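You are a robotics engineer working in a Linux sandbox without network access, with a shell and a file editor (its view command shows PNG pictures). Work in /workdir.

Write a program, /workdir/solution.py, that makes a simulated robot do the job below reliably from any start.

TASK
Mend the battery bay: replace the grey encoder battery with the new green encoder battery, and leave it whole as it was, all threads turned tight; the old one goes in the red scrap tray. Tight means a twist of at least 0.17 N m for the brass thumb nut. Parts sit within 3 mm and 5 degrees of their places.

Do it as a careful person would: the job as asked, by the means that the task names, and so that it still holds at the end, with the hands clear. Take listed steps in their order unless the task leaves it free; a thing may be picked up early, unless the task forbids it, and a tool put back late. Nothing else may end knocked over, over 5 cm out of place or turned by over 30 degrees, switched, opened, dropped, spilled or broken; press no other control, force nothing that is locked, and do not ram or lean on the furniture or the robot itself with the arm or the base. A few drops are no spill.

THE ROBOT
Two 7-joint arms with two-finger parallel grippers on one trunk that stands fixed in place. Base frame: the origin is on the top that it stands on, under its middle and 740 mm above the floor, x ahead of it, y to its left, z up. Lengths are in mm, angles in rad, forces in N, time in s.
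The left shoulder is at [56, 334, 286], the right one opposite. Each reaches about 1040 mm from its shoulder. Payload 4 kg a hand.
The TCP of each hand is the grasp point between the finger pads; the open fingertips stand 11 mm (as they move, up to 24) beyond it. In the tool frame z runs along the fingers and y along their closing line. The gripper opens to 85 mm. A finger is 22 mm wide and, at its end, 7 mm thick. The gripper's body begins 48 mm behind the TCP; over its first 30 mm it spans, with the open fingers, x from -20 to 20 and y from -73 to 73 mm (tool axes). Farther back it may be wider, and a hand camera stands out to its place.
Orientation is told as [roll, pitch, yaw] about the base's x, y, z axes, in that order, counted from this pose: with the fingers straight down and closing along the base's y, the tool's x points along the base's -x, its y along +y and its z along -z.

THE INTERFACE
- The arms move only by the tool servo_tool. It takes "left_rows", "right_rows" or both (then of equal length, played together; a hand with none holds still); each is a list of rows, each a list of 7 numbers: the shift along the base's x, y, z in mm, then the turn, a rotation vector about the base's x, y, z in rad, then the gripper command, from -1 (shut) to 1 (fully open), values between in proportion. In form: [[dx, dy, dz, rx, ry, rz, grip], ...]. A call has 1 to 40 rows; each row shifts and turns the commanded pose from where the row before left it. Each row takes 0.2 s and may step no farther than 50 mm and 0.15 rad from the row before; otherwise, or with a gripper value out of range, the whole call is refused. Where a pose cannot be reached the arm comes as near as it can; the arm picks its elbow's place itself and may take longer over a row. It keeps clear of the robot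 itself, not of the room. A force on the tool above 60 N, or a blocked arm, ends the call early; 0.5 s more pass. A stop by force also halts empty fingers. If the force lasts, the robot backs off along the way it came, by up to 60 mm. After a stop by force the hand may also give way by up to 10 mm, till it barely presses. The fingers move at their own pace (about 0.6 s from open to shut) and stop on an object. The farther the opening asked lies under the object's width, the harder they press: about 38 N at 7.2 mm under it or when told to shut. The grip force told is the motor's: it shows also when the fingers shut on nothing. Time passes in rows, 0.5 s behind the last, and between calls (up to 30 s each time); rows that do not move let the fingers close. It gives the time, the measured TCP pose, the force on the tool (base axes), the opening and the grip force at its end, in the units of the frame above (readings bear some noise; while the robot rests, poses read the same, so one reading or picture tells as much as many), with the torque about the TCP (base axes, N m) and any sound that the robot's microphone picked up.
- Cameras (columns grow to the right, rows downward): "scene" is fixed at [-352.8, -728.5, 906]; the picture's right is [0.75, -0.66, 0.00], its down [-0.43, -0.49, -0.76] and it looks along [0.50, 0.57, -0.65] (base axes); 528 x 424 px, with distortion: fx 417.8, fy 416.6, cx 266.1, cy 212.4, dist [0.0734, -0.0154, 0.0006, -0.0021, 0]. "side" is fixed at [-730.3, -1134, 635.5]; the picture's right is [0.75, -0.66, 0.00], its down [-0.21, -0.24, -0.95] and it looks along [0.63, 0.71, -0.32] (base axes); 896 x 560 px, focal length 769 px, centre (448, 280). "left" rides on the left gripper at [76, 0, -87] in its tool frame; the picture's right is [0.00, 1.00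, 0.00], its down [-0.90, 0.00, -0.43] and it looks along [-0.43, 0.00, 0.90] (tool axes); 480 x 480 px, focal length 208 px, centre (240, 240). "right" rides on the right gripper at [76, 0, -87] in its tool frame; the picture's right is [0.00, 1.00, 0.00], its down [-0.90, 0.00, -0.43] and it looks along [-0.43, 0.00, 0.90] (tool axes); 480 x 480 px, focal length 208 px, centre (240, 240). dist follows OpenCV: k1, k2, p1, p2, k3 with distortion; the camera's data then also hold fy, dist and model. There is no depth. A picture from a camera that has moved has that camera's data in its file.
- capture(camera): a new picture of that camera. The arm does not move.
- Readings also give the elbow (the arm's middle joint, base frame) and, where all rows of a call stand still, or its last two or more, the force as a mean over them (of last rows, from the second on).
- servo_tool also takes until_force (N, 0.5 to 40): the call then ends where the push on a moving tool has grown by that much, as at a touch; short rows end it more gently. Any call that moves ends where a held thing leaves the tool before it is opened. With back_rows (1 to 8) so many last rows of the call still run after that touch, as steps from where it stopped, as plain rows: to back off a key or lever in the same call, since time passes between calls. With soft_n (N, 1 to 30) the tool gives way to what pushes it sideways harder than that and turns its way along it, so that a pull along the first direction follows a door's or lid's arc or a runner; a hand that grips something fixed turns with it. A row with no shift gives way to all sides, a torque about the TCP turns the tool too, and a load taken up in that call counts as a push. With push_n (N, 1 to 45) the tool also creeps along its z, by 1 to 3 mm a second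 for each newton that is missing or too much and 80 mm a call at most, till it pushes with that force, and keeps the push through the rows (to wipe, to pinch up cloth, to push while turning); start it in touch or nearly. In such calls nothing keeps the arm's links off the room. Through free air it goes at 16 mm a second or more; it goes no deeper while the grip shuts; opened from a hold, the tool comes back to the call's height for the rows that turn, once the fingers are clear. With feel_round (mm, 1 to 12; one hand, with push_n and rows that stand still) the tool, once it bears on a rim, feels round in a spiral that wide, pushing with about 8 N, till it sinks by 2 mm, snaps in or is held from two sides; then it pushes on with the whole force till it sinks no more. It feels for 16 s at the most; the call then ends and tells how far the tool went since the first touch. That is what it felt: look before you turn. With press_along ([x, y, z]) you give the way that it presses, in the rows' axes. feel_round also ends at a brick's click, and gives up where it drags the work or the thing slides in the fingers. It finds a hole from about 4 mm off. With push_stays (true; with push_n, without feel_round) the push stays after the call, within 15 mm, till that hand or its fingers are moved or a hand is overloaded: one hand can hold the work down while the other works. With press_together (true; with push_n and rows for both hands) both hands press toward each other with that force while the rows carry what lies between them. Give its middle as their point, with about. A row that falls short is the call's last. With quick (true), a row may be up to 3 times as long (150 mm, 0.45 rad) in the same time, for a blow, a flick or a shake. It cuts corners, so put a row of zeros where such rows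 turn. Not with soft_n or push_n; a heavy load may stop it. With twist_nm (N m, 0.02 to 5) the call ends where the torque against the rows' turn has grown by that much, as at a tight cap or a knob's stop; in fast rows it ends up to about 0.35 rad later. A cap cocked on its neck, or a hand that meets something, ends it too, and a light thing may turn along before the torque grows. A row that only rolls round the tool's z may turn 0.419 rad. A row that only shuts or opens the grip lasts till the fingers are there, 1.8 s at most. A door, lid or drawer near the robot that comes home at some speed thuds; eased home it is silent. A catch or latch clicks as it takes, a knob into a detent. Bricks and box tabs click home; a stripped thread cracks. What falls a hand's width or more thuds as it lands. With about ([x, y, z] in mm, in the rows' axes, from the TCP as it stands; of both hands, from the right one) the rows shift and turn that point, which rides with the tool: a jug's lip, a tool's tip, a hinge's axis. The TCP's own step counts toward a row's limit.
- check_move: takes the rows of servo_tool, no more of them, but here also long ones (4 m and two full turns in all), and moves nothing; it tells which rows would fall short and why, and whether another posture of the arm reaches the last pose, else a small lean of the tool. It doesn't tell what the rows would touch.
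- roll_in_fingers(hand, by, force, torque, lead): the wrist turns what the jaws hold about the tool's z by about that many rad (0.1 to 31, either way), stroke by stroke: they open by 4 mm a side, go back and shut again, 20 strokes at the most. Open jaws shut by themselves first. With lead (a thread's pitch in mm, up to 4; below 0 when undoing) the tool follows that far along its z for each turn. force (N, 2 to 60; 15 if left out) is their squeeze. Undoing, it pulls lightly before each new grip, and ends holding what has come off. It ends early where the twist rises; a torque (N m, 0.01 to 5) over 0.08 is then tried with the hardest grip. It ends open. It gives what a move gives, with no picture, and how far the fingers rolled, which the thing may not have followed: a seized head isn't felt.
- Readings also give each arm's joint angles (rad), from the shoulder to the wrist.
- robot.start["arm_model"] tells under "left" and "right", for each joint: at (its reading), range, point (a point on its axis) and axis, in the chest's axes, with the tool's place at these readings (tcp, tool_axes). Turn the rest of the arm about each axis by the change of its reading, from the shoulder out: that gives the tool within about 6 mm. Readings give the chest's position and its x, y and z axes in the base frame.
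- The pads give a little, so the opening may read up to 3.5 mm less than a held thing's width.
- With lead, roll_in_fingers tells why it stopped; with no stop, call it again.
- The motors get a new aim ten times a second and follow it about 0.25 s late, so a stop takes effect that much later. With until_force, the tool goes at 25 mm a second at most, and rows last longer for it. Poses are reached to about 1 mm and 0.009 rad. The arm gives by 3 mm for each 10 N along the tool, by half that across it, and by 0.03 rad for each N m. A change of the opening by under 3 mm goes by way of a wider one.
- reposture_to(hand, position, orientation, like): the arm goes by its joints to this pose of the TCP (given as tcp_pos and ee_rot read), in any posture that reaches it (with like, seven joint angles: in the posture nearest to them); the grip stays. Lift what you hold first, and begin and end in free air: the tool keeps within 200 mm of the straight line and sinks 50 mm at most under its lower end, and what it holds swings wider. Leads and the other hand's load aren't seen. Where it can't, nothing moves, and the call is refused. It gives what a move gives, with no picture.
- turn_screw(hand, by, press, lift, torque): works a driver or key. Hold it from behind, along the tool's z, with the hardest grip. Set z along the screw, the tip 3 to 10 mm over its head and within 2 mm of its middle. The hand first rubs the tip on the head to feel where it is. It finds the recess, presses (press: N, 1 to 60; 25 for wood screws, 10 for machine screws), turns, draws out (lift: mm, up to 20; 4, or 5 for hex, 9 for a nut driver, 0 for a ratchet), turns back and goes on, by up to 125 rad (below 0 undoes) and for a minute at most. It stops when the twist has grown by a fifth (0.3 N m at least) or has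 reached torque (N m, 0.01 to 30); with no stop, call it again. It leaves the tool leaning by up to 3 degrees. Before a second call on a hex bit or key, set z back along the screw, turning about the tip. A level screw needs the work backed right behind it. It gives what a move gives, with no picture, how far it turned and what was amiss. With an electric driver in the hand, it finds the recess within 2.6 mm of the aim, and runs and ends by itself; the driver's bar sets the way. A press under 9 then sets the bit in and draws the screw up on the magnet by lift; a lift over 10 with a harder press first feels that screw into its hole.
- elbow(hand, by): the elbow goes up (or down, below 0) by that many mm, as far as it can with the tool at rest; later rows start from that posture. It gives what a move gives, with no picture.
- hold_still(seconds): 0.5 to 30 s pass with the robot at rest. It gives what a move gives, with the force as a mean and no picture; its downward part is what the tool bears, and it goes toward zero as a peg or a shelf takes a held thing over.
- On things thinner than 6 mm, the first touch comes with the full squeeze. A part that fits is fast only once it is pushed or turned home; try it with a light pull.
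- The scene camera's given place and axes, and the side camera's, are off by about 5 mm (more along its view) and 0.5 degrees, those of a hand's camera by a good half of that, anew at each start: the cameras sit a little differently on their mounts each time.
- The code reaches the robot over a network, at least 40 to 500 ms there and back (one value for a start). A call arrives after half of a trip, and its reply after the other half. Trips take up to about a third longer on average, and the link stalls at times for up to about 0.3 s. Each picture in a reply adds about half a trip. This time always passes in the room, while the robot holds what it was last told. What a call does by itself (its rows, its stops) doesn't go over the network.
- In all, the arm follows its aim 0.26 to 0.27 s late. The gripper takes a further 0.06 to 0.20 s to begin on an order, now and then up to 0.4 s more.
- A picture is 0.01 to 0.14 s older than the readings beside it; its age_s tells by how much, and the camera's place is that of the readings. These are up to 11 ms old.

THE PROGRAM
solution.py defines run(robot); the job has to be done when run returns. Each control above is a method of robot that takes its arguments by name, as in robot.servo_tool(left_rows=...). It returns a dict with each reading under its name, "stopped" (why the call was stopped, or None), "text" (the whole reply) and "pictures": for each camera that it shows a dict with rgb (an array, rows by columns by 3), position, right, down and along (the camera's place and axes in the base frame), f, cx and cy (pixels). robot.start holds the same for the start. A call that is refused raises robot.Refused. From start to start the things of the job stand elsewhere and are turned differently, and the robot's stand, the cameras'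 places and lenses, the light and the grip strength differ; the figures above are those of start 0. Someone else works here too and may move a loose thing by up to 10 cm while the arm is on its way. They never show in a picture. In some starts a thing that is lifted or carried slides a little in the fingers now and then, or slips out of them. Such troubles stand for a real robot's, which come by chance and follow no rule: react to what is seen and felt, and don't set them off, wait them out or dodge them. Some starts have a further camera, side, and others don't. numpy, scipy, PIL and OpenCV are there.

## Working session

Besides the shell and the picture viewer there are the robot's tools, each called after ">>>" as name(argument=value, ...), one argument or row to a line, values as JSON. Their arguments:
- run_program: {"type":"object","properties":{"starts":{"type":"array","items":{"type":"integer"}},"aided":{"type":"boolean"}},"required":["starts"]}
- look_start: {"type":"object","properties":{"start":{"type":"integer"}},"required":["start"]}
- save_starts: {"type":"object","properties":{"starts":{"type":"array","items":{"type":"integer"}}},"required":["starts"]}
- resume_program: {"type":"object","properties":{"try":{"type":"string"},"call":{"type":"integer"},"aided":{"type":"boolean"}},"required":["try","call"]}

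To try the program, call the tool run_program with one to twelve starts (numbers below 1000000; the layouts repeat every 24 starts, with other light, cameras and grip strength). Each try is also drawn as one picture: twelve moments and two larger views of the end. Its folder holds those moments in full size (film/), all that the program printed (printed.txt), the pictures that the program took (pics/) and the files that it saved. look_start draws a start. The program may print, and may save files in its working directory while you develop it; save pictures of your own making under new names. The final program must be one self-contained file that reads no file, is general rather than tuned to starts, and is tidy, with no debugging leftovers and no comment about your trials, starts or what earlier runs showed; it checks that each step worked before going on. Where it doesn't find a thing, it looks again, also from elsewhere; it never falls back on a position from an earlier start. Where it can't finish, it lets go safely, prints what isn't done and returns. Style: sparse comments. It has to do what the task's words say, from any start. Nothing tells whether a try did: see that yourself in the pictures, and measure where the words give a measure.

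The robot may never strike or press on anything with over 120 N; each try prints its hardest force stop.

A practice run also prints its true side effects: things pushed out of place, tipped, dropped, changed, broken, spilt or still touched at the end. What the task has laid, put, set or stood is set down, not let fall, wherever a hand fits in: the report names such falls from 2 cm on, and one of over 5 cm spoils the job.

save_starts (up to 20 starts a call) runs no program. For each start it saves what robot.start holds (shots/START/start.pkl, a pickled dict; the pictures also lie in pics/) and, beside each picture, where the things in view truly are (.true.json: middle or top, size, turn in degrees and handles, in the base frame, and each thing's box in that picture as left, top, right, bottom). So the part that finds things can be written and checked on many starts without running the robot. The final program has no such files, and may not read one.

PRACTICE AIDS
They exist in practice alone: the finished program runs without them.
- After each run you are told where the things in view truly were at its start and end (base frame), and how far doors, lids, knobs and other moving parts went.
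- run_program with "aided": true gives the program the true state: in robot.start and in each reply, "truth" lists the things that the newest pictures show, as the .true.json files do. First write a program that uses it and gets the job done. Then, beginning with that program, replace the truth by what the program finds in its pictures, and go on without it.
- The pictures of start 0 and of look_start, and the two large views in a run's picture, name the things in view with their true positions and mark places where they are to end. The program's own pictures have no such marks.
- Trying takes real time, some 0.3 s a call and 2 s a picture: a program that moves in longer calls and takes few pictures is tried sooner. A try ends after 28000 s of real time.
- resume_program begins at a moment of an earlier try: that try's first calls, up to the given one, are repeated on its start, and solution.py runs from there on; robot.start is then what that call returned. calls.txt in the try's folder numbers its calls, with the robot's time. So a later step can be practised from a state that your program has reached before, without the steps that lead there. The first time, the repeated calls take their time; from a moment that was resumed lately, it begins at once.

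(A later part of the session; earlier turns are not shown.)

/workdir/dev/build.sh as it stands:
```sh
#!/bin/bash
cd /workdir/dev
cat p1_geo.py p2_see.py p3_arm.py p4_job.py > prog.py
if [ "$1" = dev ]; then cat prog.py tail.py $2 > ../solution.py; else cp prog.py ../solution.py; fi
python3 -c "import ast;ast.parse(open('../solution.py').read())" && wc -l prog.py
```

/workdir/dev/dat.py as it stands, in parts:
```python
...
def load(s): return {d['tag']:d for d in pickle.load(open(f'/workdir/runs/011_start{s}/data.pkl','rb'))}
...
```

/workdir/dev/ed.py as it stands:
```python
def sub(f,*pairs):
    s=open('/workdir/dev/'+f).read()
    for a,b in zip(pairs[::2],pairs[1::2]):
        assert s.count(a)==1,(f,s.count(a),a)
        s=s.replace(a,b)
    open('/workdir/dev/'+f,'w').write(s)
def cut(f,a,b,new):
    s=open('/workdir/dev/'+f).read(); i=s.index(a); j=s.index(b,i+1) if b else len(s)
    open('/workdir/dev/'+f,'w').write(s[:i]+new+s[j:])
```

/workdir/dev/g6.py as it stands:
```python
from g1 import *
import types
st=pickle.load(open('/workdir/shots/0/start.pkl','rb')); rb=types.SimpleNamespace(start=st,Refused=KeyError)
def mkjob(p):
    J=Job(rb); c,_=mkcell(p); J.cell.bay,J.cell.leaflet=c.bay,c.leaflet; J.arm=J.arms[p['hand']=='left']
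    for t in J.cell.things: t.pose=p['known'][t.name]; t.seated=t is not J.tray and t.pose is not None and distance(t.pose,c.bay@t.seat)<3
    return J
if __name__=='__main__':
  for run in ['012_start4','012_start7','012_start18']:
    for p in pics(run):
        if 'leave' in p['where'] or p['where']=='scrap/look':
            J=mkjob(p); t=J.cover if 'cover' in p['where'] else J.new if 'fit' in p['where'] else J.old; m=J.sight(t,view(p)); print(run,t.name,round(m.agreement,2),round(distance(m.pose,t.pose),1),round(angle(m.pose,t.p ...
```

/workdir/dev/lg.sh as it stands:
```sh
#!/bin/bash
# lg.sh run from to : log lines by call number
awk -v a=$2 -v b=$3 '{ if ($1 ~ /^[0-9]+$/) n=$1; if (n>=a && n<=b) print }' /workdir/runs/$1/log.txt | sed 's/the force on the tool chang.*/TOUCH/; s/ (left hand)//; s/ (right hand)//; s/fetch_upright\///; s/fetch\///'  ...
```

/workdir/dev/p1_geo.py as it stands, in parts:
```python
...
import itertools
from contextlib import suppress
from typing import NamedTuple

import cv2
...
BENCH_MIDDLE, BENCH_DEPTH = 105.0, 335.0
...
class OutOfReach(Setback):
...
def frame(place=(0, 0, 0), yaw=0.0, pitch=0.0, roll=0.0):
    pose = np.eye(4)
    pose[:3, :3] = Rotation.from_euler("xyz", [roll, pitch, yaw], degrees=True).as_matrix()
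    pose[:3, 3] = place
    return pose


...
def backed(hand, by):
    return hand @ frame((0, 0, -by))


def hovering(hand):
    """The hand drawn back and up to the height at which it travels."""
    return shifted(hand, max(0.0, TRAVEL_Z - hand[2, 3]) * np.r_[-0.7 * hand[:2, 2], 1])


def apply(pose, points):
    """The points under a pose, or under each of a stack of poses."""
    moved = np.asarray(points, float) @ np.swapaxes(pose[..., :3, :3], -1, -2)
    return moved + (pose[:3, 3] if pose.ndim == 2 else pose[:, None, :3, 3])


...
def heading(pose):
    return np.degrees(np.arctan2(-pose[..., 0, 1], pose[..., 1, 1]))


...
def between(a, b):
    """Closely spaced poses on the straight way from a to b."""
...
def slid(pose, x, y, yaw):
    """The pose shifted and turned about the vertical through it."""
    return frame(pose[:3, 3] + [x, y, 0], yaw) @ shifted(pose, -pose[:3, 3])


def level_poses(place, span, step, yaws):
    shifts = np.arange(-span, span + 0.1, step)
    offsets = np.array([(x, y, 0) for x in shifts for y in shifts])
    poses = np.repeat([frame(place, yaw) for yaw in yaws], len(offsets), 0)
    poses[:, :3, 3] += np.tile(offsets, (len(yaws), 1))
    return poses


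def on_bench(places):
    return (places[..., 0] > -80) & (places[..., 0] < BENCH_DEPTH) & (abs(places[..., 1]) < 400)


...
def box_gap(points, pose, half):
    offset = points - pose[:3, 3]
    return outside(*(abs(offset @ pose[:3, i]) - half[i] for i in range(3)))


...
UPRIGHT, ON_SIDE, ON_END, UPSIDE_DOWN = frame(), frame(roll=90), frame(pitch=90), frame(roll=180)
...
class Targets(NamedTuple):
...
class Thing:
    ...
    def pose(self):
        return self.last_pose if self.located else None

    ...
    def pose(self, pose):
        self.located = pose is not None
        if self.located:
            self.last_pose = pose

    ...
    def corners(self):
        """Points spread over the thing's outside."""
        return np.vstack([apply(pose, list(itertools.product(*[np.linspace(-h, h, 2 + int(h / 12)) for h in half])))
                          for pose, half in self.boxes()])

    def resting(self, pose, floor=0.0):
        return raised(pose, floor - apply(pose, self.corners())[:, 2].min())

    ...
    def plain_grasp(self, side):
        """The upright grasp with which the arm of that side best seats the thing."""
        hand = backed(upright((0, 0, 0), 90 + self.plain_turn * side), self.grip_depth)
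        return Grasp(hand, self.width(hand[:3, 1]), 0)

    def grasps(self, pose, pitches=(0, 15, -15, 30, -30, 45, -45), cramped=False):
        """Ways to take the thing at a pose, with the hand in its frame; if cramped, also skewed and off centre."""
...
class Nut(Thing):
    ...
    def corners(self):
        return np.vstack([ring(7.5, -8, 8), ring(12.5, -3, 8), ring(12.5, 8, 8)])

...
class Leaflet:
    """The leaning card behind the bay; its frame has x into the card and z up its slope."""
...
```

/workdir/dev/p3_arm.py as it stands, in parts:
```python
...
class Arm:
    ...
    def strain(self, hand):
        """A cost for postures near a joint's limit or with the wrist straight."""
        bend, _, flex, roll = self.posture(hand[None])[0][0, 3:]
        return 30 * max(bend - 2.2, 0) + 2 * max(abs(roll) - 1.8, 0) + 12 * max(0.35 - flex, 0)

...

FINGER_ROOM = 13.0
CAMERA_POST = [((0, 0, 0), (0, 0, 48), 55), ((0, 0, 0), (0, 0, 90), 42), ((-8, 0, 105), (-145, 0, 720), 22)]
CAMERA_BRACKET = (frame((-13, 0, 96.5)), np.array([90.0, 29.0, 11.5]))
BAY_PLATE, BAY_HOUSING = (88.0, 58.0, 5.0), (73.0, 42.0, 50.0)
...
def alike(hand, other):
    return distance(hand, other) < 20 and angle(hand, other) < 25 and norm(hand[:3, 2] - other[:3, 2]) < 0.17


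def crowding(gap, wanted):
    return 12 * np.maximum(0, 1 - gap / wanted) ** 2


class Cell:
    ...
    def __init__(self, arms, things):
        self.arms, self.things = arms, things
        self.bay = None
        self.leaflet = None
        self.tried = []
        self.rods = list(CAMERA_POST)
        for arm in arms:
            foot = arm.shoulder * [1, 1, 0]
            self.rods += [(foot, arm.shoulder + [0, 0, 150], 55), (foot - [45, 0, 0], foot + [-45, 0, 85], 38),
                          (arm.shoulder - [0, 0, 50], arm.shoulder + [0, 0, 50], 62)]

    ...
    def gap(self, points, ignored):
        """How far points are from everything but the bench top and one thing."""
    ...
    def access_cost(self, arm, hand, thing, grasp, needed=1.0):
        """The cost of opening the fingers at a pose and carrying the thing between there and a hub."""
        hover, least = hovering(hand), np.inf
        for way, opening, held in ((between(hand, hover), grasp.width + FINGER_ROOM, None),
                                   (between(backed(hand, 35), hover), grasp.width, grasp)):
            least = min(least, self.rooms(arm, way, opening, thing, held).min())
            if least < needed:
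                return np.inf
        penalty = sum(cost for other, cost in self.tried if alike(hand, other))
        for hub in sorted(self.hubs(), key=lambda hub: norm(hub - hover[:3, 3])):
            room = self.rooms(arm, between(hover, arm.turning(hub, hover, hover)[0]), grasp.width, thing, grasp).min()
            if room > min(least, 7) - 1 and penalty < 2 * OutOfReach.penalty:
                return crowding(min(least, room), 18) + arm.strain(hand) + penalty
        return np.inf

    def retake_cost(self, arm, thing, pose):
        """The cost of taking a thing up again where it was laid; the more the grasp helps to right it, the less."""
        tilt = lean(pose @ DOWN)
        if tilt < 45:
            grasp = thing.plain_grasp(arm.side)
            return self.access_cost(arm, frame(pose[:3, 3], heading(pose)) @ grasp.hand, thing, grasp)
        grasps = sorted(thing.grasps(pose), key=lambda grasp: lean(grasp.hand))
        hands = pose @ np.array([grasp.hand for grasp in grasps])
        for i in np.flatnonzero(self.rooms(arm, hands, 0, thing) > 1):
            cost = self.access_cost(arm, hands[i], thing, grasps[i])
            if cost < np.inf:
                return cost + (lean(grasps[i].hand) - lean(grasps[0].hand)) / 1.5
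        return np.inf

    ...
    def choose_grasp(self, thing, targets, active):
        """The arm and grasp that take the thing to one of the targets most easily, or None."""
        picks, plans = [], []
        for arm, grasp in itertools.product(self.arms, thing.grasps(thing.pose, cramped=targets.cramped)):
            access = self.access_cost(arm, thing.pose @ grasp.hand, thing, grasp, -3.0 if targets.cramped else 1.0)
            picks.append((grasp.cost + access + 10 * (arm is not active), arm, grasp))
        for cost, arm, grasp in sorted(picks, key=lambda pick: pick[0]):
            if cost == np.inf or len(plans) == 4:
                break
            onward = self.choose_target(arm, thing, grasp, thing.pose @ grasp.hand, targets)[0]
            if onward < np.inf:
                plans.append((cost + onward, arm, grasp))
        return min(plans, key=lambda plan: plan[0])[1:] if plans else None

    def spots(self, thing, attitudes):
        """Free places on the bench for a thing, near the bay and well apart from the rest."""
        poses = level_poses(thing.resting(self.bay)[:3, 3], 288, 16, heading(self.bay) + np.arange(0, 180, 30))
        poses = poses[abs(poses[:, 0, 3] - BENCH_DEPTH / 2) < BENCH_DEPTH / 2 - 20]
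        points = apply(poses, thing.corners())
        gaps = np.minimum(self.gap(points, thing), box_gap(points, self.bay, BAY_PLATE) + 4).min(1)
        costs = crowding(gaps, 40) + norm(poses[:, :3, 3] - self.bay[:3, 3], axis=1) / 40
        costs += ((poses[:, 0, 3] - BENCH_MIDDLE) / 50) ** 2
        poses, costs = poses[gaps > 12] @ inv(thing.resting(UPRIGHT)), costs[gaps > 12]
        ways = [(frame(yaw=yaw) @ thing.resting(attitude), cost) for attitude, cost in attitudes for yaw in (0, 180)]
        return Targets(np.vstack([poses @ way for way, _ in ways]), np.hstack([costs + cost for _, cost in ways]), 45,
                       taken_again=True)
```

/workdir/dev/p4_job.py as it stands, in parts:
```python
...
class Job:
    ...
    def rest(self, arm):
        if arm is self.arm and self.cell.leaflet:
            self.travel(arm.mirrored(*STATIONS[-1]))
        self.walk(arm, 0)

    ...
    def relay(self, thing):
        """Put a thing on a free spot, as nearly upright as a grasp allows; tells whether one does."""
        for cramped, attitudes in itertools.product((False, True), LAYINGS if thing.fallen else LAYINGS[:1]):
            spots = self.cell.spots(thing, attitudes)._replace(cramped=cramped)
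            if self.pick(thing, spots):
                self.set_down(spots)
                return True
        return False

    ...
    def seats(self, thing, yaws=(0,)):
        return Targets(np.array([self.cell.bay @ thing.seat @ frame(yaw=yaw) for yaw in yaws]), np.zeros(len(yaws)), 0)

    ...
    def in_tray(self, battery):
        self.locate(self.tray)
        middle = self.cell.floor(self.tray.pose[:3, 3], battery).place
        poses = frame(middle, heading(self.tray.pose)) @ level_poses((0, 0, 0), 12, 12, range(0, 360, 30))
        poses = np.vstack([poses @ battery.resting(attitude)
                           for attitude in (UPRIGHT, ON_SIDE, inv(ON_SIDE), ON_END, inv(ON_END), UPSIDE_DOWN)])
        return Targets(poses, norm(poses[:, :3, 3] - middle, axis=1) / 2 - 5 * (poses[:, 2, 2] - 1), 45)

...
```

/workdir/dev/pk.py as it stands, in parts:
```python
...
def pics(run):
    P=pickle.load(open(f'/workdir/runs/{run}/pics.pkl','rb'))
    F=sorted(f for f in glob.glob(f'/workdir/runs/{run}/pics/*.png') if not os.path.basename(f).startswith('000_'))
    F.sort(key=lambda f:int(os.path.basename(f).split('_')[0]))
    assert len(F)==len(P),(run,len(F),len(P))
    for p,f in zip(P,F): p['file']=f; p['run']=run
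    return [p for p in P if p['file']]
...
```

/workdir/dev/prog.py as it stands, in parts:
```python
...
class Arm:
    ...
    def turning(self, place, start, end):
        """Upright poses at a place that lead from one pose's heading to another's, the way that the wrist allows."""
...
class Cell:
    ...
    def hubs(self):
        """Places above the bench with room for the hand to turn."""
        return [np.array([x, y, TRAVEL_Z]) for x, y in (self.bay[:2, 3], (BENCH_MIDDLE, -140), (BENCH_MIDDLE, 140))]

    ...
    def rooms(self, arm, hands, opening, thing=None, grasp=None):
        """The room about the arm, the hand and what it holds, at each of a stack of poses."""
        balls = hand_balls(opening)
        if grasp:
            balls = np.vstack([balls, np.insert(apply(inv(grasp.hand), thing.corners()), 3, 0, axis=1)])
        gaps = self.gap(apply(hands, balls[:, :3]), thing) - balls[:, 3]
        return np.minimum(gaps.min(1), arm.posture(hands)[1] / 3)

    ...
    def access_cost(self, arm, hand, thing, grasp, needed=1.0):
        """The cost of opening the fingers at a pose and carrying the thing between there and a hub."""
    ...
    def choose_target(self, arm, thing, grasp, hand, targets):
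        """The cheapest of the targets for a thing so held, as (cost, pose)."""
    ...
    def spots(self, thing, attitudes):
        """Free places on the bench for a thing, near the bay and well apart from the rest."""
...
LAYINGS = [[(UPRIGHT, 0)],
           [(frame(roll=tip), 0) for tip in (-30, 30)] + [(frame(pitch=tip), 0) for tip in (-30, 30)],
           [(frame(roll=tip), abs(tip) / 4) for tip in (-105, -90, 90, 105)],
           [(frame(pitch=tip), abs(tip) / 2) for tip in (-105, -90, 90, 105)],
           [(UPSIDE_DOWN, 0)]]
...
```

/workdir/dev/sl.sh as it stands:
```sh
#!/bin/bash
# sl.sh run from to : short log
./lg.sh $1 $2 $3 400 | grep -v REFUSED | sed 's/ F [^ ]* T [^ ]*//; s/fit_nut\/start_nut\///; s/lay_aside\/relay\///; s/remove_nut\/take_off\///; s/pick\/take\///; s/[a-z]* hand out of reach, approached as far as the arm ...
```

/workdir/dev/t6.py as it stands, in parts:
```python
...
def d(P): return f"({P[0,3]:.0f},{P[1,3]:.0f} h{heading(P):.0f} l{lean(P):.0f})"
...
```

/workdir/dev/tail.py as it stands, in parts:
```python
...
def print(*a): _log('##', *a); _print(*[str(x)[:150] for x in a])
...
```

```bash
cd /workdir/dev; export OMP_NUM_THREADS=1; cat /tmp/a.txt /tmp/b.txt | cut -c1-240; ./sl.sh 025_start38 186 193; cat > d1.py <<'E'
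from g6 import *
from t6 import d
p=pics('025_start38')[-1]; J=mkjob(p); C=J.cell; t=J.cover
print(C.leaflet.foot[:3,3],heading(C.leaflet.foot),[(x.name,x.pose is not None and d(x.pose),x.seated) for x in C.things]); print([(x['centre'],x['yaw']) for x in p['truth'] if 'battery leaf' in x['name']])
S=C.spots(t,LAYINGS[0]); print(len(S.poses))
for arm in J.arms:
    for g in t.grasps(t.pose):
        a=C.access_cost(arm,t.pose@g.hand,t,g); c,P=C.choose_target(arm,t,g,t.pose@g.hand,S); print(arm.name,d(t.pose@g.hand),a,c,P is not None and d(P@g.hand),C.rooms(arm,between(t.pose@g.hand,hovering(t.pose@g.hand)),27,t).round())
E
python3 d1.py
```

```text
115 U [ 322. -283.    0.] leaf 53 STUCK 15s
115 P [ 88. -30.  50.] leaf 135 STUCK 16s
115 P [ 87. -29.  50.] leaf 116 STUCK 14s
115 S [75. -2. 50.] leaf 130 STUCK 6s
115 S [92. -8. 50.] leaf 110 STUCK 5s
115 S [ 53. -54.   0.] leaf 139 STUCK 5s
115 U [148.  89.   0.] leaf 41 r(148,89 h-108 l0)>4(67,176 h-120 l0) r(75,181 h30 l30)>2(132,136 h-30 l45) r(147,128 h-30 l0)>2(51,192 h-30 l0) r(61,186 h-30 l30)>1(77,182 h-150 l30) SEAT 37s
Counter({('SEAT', 3): 34, ('SEAT', 1): 33, ('SEAT', 2): 30, ('STUCK', 1): 6, ('SEAT', 4): 6, ('SEAT', 5): 1})
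Counter({('SEAT', 2): 19, ('SEAT', 1): 18, ('SEAT', 3): 16, ('SEAT', 4): 7})
Traceback (most recent call last):
  File "/workdir/dev/t13.py", line 13, in <module>
    s=rng.choice([1,1,rng.random()]); pl=C.bay[:3,3]*(1-s)+s*t.pose[:3,3]+rng.normal(0,{'nut':75,'new':28,'cover':20}[kind],3); pl=C.floor(pl,t).place
                                                             ~~~~~~^^^^^^
TypeError: 'NoneType' object is not subscriptable
186 L set_down/carry/travel/glide/move p 130,-191,152 r 0.1,-0.1,150.1 q -0.0,0.0,1.0,-0.9 e102 w 25.0 
187 set_down/look PIC bra[131,-191,134]y63.0t0 bra[96,-144,8]y94.0t0
     sight green battery 0.0 0.0s
     sight scrap tray 0.0 0.0s
188 L set_down/move p 131,-191,62 r 0.1,-0.1,149.8 q -0.0,0.0,0.8,-0.9 e111 w 25.0 
189 L set_down/touch p 131,-192,26 r 0.1,-0.1,149.8 q -0.0,0.0,0.7,-0.9 e114 w 25.0 STOP row 20: TOUCH
190 L set_down/release/grip p 131,-192,26 r 0.1,-0.1,149.8 q -0.0,0.0,0.7,-0.9 e114 w 37.2 
191 L set_down/rise/move p 130,-192,152 r -0.1,0.1,149.8 q -0.0,0.0,1.0,-0.9 e104 w 37.2 
192 set_down/look PIC bra[131,-192,8]y63.0t0 bra[96,-144,8]y94.0t0
     sight left thumb nut 0.96 [ 129.8 -191.8    8. ] -30.0 up [0. 0. 1.] 0.0s
## Stopped: no hand fits round the cover. Not done: take off the cover; put the grey battery in the scrap tray; fit the green battery; refit the cover; refit and tighten 
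193 L finish/rest/travel/swing p 130,-192,151 r 0.0,0.1,-180.0 q 0.0,-0.0,1.0,-1.4 e99 w 37.2 
[188.09173783 -23.90867275   0.        ] 5.0 [('right thumb nut', '(96,-143 h-0 l180)', np.False_), ('left thumb nut', '(131,-192 h-30 l180)', np.False_), ('cover', '(115,0 h-90 l180)', np.True_), ('grey battery', '(115,0 h-90 l180)', np.True_), ('green battery', '(3,-141 h12 l180)', np.False_), ('scrap tray', '(27,142 h-79 l180)', False)]
[([250.0, -24.0, 128.0], -85.0)]
102
right (115,0 h-90 l0) 2.6644612911465275 inf False [10. 15. 17. 21. 28.]
right (115,0 h90 l0) inf inf False [-inf -inf -inf -inf -inf]
left (115,0 h-90 l0) inf inf False [-inf -inf -inf -inf -inf]
left (115,0 h90 l0) 2.6644612911465275 inf False [10. 15. 17. 21. 28.]
```

```bash
cd /workdir/dev; export OMP_NUM_THREADS=1; cat >> d1.py <<'E'
for arm in J.arms:
    g=t.plain_grasp(arm.side); R=[]
    for P in S.poses:
        h=P@g.hand; r=C.rooms(arm,between(h,hovering(h)),27,t).min(); r2=C.rooms(arm,between(backed(h,35),hovering(h)),14,t,g).min()
        r3=[round(max(C.rooms(arm,between(hovering(h),arm.turning(hub,hovering(h),hovering(h))[0]),14,t,g).min(),-99)) for hub in C.hubs()]
        if r>-8: R.append((round(r),round(r2),r3,d(h)))
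    print(arm.name,*sorted(R)[::-1][:8])
E
python3 d1.py | tail -2
```

```text
right (11, -4, [-45, -99, -39], '(259,288 h-60 l0)') (10, 12, [-46, -99, -28], '(227,288 h-30 l0)') (9, 10, [-29, -99, -6], '(195,288 h-150 l0)') (8, 11, [-22, -99, -3], '(179,288 h-150 l0)') (8, 10, [-46, -99, -37], '(243,288 h-30 l0)') (8, 9, [-36, -99, -8], '(211,288 h30 l0)') (8, 9, [-36, -99, -8], '(211,288 h-150 l0)') (7, 11, [-34, -99, -20], '(195,288 h180 l0)')
left (9, 11, [2, 2, -99], '(179,-288 h150 l0)') (-4, -2, [-2, -3, -99], '(179,-288 h120 l0)') (-4, -2, [-2, -3, -99], '(179,-288 h-60 l0)') (-5, -3, [-3, -3, -99], '(35,-208 h180 l0)') (-5, -3, [-3, -3, -99], '(35,-208 h-0 l0)')
```

View /workdir/runs/025_start38/film.png

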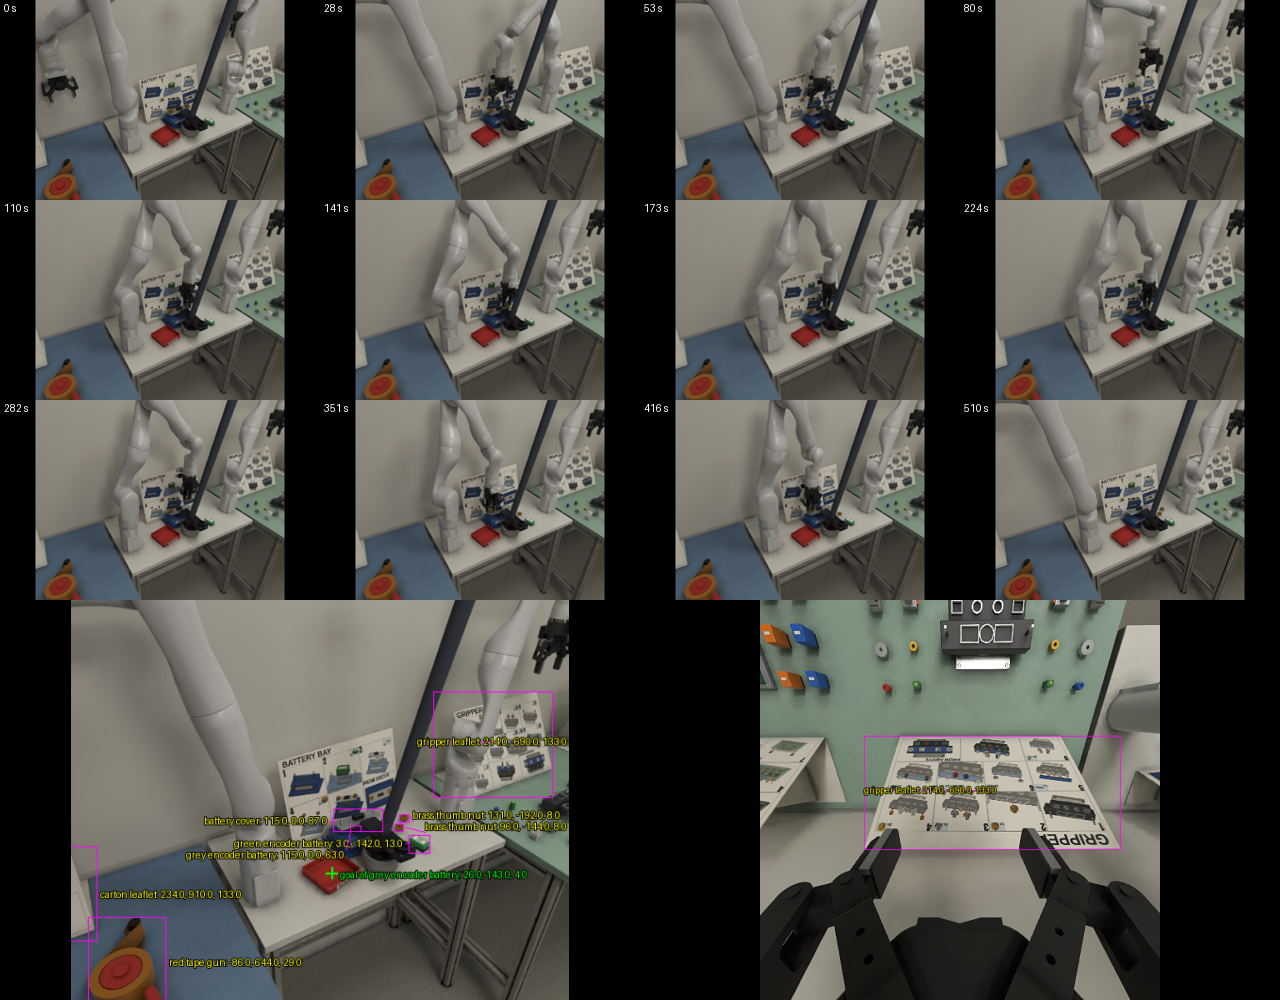

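```bash
cd /workdir/dev; export OMP_NUM_THREADS=1; python3 - <<'E'
from ed import *
sub('p1_geo.py','from contextlib import suppress\n','from contextlib import suppress\nfrom copy import copy\n')
cut('p3_arm.py','        penalty = sum(cost for other','    def retake_cost','''        room = -np.inf
        for hub in sorted(self.hubs(), key=lambda hub: norm(hub - hover[:3, 3])):
            if room < min(least, 7) - 1:
                way = between(hover, arm.turning(hub, hover, hover)[0])
                room = max(room, self.rooms(arm, way, grasp.width, thing, grasp).min())
        penalty = sum(cost for other, cost in self.tried if alike(hand, other))
        if room < needed or penalty >= 2 * OutOfReach.penalty:
            return np.inf
        return crowding(min(least, room), 18) + arm.strain(hand) + penalty

''')
cut('p3_arm.py','    def spots(self',None,'''    def spots(self, thing, attitudes, cramped=False):
        """Free places on the bench for a thing, near the bay and well apart from the rest."""
        yaws = heading(self.bay) + np.arange(0, 180, 10 if cramped and isinstance(thing, Cover) else 30)
        poses = level_poses(thing.resting(self.bay)[:3, 3], 320, 16, yaws)
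        poses = poses[abs(poses[:, 0, 3] - BENCH_DEPTH / 2) < BENCH_DEPTH / 2 - (0 if cramped else 20)]
        points = apply(poses, thing.corners())
        gaps = np.minimum(self.gap(points, thing), box_gap(points, self.bay, BAY_PLATE) + 4).min(1)
        costs = crowding(gaps, 40) + norm(poses[:, :3, 3] - self.bay[:3, 3], axis=1) / 40
        costs += ((poses[:, 0, 3] - BENCH_MIDDLE) / 50) ** 2 + 40 * self.in_the_way(thing, poses)
        free = (gaps > (5 if cramped else 12)) & on_bench(points).all(1)
        poses, costs = poses[free] @ inv(thing.resting(UPRIGHT)), costs[free]
        ways = [(frame(yaw=yaw) @ thing.resting(attitude), cost) for attitude, cost in attitudes for yaw in (0, 180)]
        return Targets(np.vstack([poses @ way for way, _ in ways]), np.hstack([costs + cost for _, cost in ways]), 45,
                       taken_again=True, cramped=cramped)

    def in_the_way(self, thing, poses):
        """At which of the poses a thing would lie in room that is kept free for another."""
        points = apply(poses, thing.corners())
        return np.any([box_gap(points, *box).min(-1) < 14 for other, box in self.claims.items() if other is not thing], 0)

    def claim_spot(self, thing, movable, active):
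        """Keep free the spot where a thing would best be laid if the movable ones were gone."""
        cleared = copy(self)
        cleared.things = [other for other in self.things if other not in movable]
        spots, best = cleared.spots(thing, [(UPRIGHT, 0)]), np.inf
        for arm in self.arms:
            cost, spot = cleared.choose_target(arm, thing, thing.plain_grasp(arm.side), arm.pose, spots)
            if cost + CHANGE_OF_ARM * (arm is not active) < best:
                best, self.claims[thing] = cost + CHANGE_OF_ARM * (arm is not active), (spot, abs(thing.corners()).max(0))
''')
sub('p3_arm.py','''        self.tried = []
''','''        self.tried = []
        self.claims = {}
''','''FINGER_ROOM = 13.0
''','''FINGER_ROOM = 13.0
CHANGE_OF_ARM = 10
''','access + 10 * (arm','access + CHANGE_OF_ARM * (arm')
sub('p4_job.py','self.cell.spots(thing, attitudes)._replace(cramped=cramped)','self.cell.spots(thing, attitudes, cramped)')
E
./build.sh dev; cat > t14.py <<'E'
from t6 import *
import collections
if not os.path.exists('/tmp/lay.pkl') if (os:=__import__('os')) else 0:
    L={}
    for f in sorted(glob.glob('/workdir/runs/*/pics.pkl')):
        P=[p for p in pickle.load(open(f,'rb')) if p.get('leaflet') is not None and p.get('known') and p['known']['green battery'] is not None and p['known']['scrap tray'] is not None and p['bay'] is not None]
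        if P: p=P[min(len(P)-1,4)]; L[f.split('_')[1]]=(round(p['bay'][0,3]/5)*5,p['known']['green battery'],p['known']['scrap tray'],p['leaflet'])
    pickle.dump(list(L.values()),open('/tmp/lay.pkl','wb'))
LAY=pickle.load(open('/tmp/lay.pkl','rb'))
def mk(rng):
    while True:
        a,b,c=[LAY[i] for i in rng.integers(len(LAY),size=3)]
        if not a[0]==b[0]==c[0]: continue
        J=Job(rb); C=J.cell; C.bay=frame((a[0],0,0),-90); Lf=Leaflet(0,0,0); Lf.foot=a[3]; Lf.pose=Lf.foot@frame((Lf.half[0],0,Lf.half[2])); C.leaflet=Lf
        for t in C.things:
            if t.seated: t.pose=C.bay@t.seat
        J.new.pose,J.tray.pose=b[1],c[2]
        if all(box_gap(apply(t.pose,t.corners()),Lf.pose,Lf.half).min()>10 for t in (J.new,J.tray)): return J
def shove(C,t,rng):
    for _ in range(50):
        a=rng.uniform(0,6.3); P=slid(t.pose,*(rng.uniform(30,100)*np.array([np.cos(a),np.sin(a)])),rng.uniform(-20,20)); pts=apply(P,t.corners())
        if min(C.gap(pts,t).min(),box_gap(pts,C.bay,BAY_PLATE).min())>8 and pts[:,0].min()>-60: t.pose=P; return
def relay(C,t,arm,held=False):
    for cr in (False,True):
        S=C.spots(t,LAYINGS[0],cr); p=(arm,t.plain_grasp(arm.side)) if held else C.choose_grasp(t,S,arm)
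        if p:
            c,P=C.choose_target(p[0],t,p[1],t.pose@p[1].hand,S)
            if P is not None: return p[0],P,cr,c
    return arm,None,None,None
if __name__=='__main__':
  rng=np.random.default_rng(int(sys.argv[1])); tot=collections.Counter()
  for n in range(int(sys.argv[2])):
    J=mk(rng); C=J.cell; arm=J.arms[1]; when=rng.integers(8); out=[]; ev=[]
    if when==0: shove(C,J.new,rng)
    for k,t in enumerate(J.nuts):
        if when==1 and k: shove(C,J.new,rng)
        C.claim_spot(J.cover,J.nuts,arm); _,P,cr,c=relay(C,t,arm,True); t.pose=P; t.seated=False; out.append(f'N{d(P)[:-6]}) {c:.0f}')
        if c>40: ev.append('nutblock')
    if when==2: shove(C,J.new,rng)
    arm,P,cr,c=relay(C,J.cover,arm); C.claims.clear()
    if P is not None and when==3: shove(C,J.new if arm.side>0 else J.tray,rng); arm,P,cr,c=relay(C,J.cover,arm,True)
    if P is None: ev.append(f'NOCOVER{min(when,4)}')
    else:
        ev+=['cramped']*cr+['coverR']*(arm.side<0); J.cover.pose=P; J.cover.seated=False; out.append(f'C{d(P)} {c:.0f}')
        for t,T in ((J.old,None),(J.new,J.seats(J.new)),(J.cover,J.seats(J.cover)),*[(x,J.seats(x,range(0,360,30))) for x in J.nuts]):
            if when>3 and rng.random()<.25: shove(C,J.tray if t is J.old else t,rng); out.append('shove '+t.name[:5]+d((J.tray if t is J.old else t).pose))
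            T=T or J.in_tray(t)
            for k in range(3):
                p=C.choose_grasp(t,T,arm)
                if p: arm=p[0]; t.pose=C.choose_target(arm,t,p[1],t.pose@p[1].hand,T)[1]; t.seated=t is not J.old; break
                arm,P,cr,c=relay(C,t,arm)
                if P is None: break
                t.pose=P; t.seated=False; ev.append('relay'+t.name[:5]+'C'*cr)
            if not p: ev.append('STUCK'+t.name[:5]); break
    tot.update(ev+['n'])
    if any(e[0].isupper() or 'block' in e for e in ev): print(C.bay[0,3],'G',d(J.new.pose),*out,*ev,flush=True)
  print(tot)
E
python3 t14.py 0 0; (timeout 560 python3 t14.py 1 80 > /tmp/a.txt 2>&1 &  timeout 560 python3 t14.py 2 80 > /tmp/b.txt 2>&1; wait); cat /tmp/a.txt /tmp/b.txt | sed 's/ l180//g' | cut -c1-260
```

```text
1556 prog.py
Counter()
115.0 G (115,0 h-90) N(51,-192 h120) 17 N(115,-144 h-90) 44 C(211,240 h-90) 12 shove left (79,-137 h-88) nutblock coverR
115.0 G (115,0 h-90) N(51,-192 h120) 17 N(115,-144 h-90) 44 C(115,176 h-90) 10 shove left (80,-231 h-75) nutblock coverR relayleft 
115.0 G (115,0 h-90) N(51,-192 h120) 17 N(115,-144 h-90) 44 C(195,272 h-120) 13 shove grey (18,168 h88) nutblock coverR
Counter({'n': 80, 'relaygreen': 20, 'coverR': 7, 'relaygreenC': 5, 'cramped': 3, 'nutblock': 3, 'relaycover': 2, 'relayleft C': 1, 'relayright': 1, 'relayleft ': 1, 'relayrightC': 1})
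115.0 G (250,-274 h-180) N(147,-208 h-60) 6 N(179,-256 h-30) 12 C(115,-144 h0) 6 STUCKgreen
115.0 G (115,0 h-90) N(67,-192 h-30) 13 N(115,-144 h-90) 44 C(131,176 h-90) 7 nutblock coverR relaygreen
115.0 G (115,0 h-90) N(51,-192 h120) 17 N(115,-144 h-90) 44 C(211,288 h-90) 16 shove grey (90,163 h-85) shove green(-27,-128 h-95) shove left (49,-139 h-88) nutblock coverR
Counter({'n': 80, 'relaygreen': 24, 'relaycover': 5, 'coverR': 5, 'relaygreenC': 3, 'cramped': 2, 'relaycoverC': 2, 'nutblock': 2, 'STUCKgreen': 1, 'relayleft C': 1})
```

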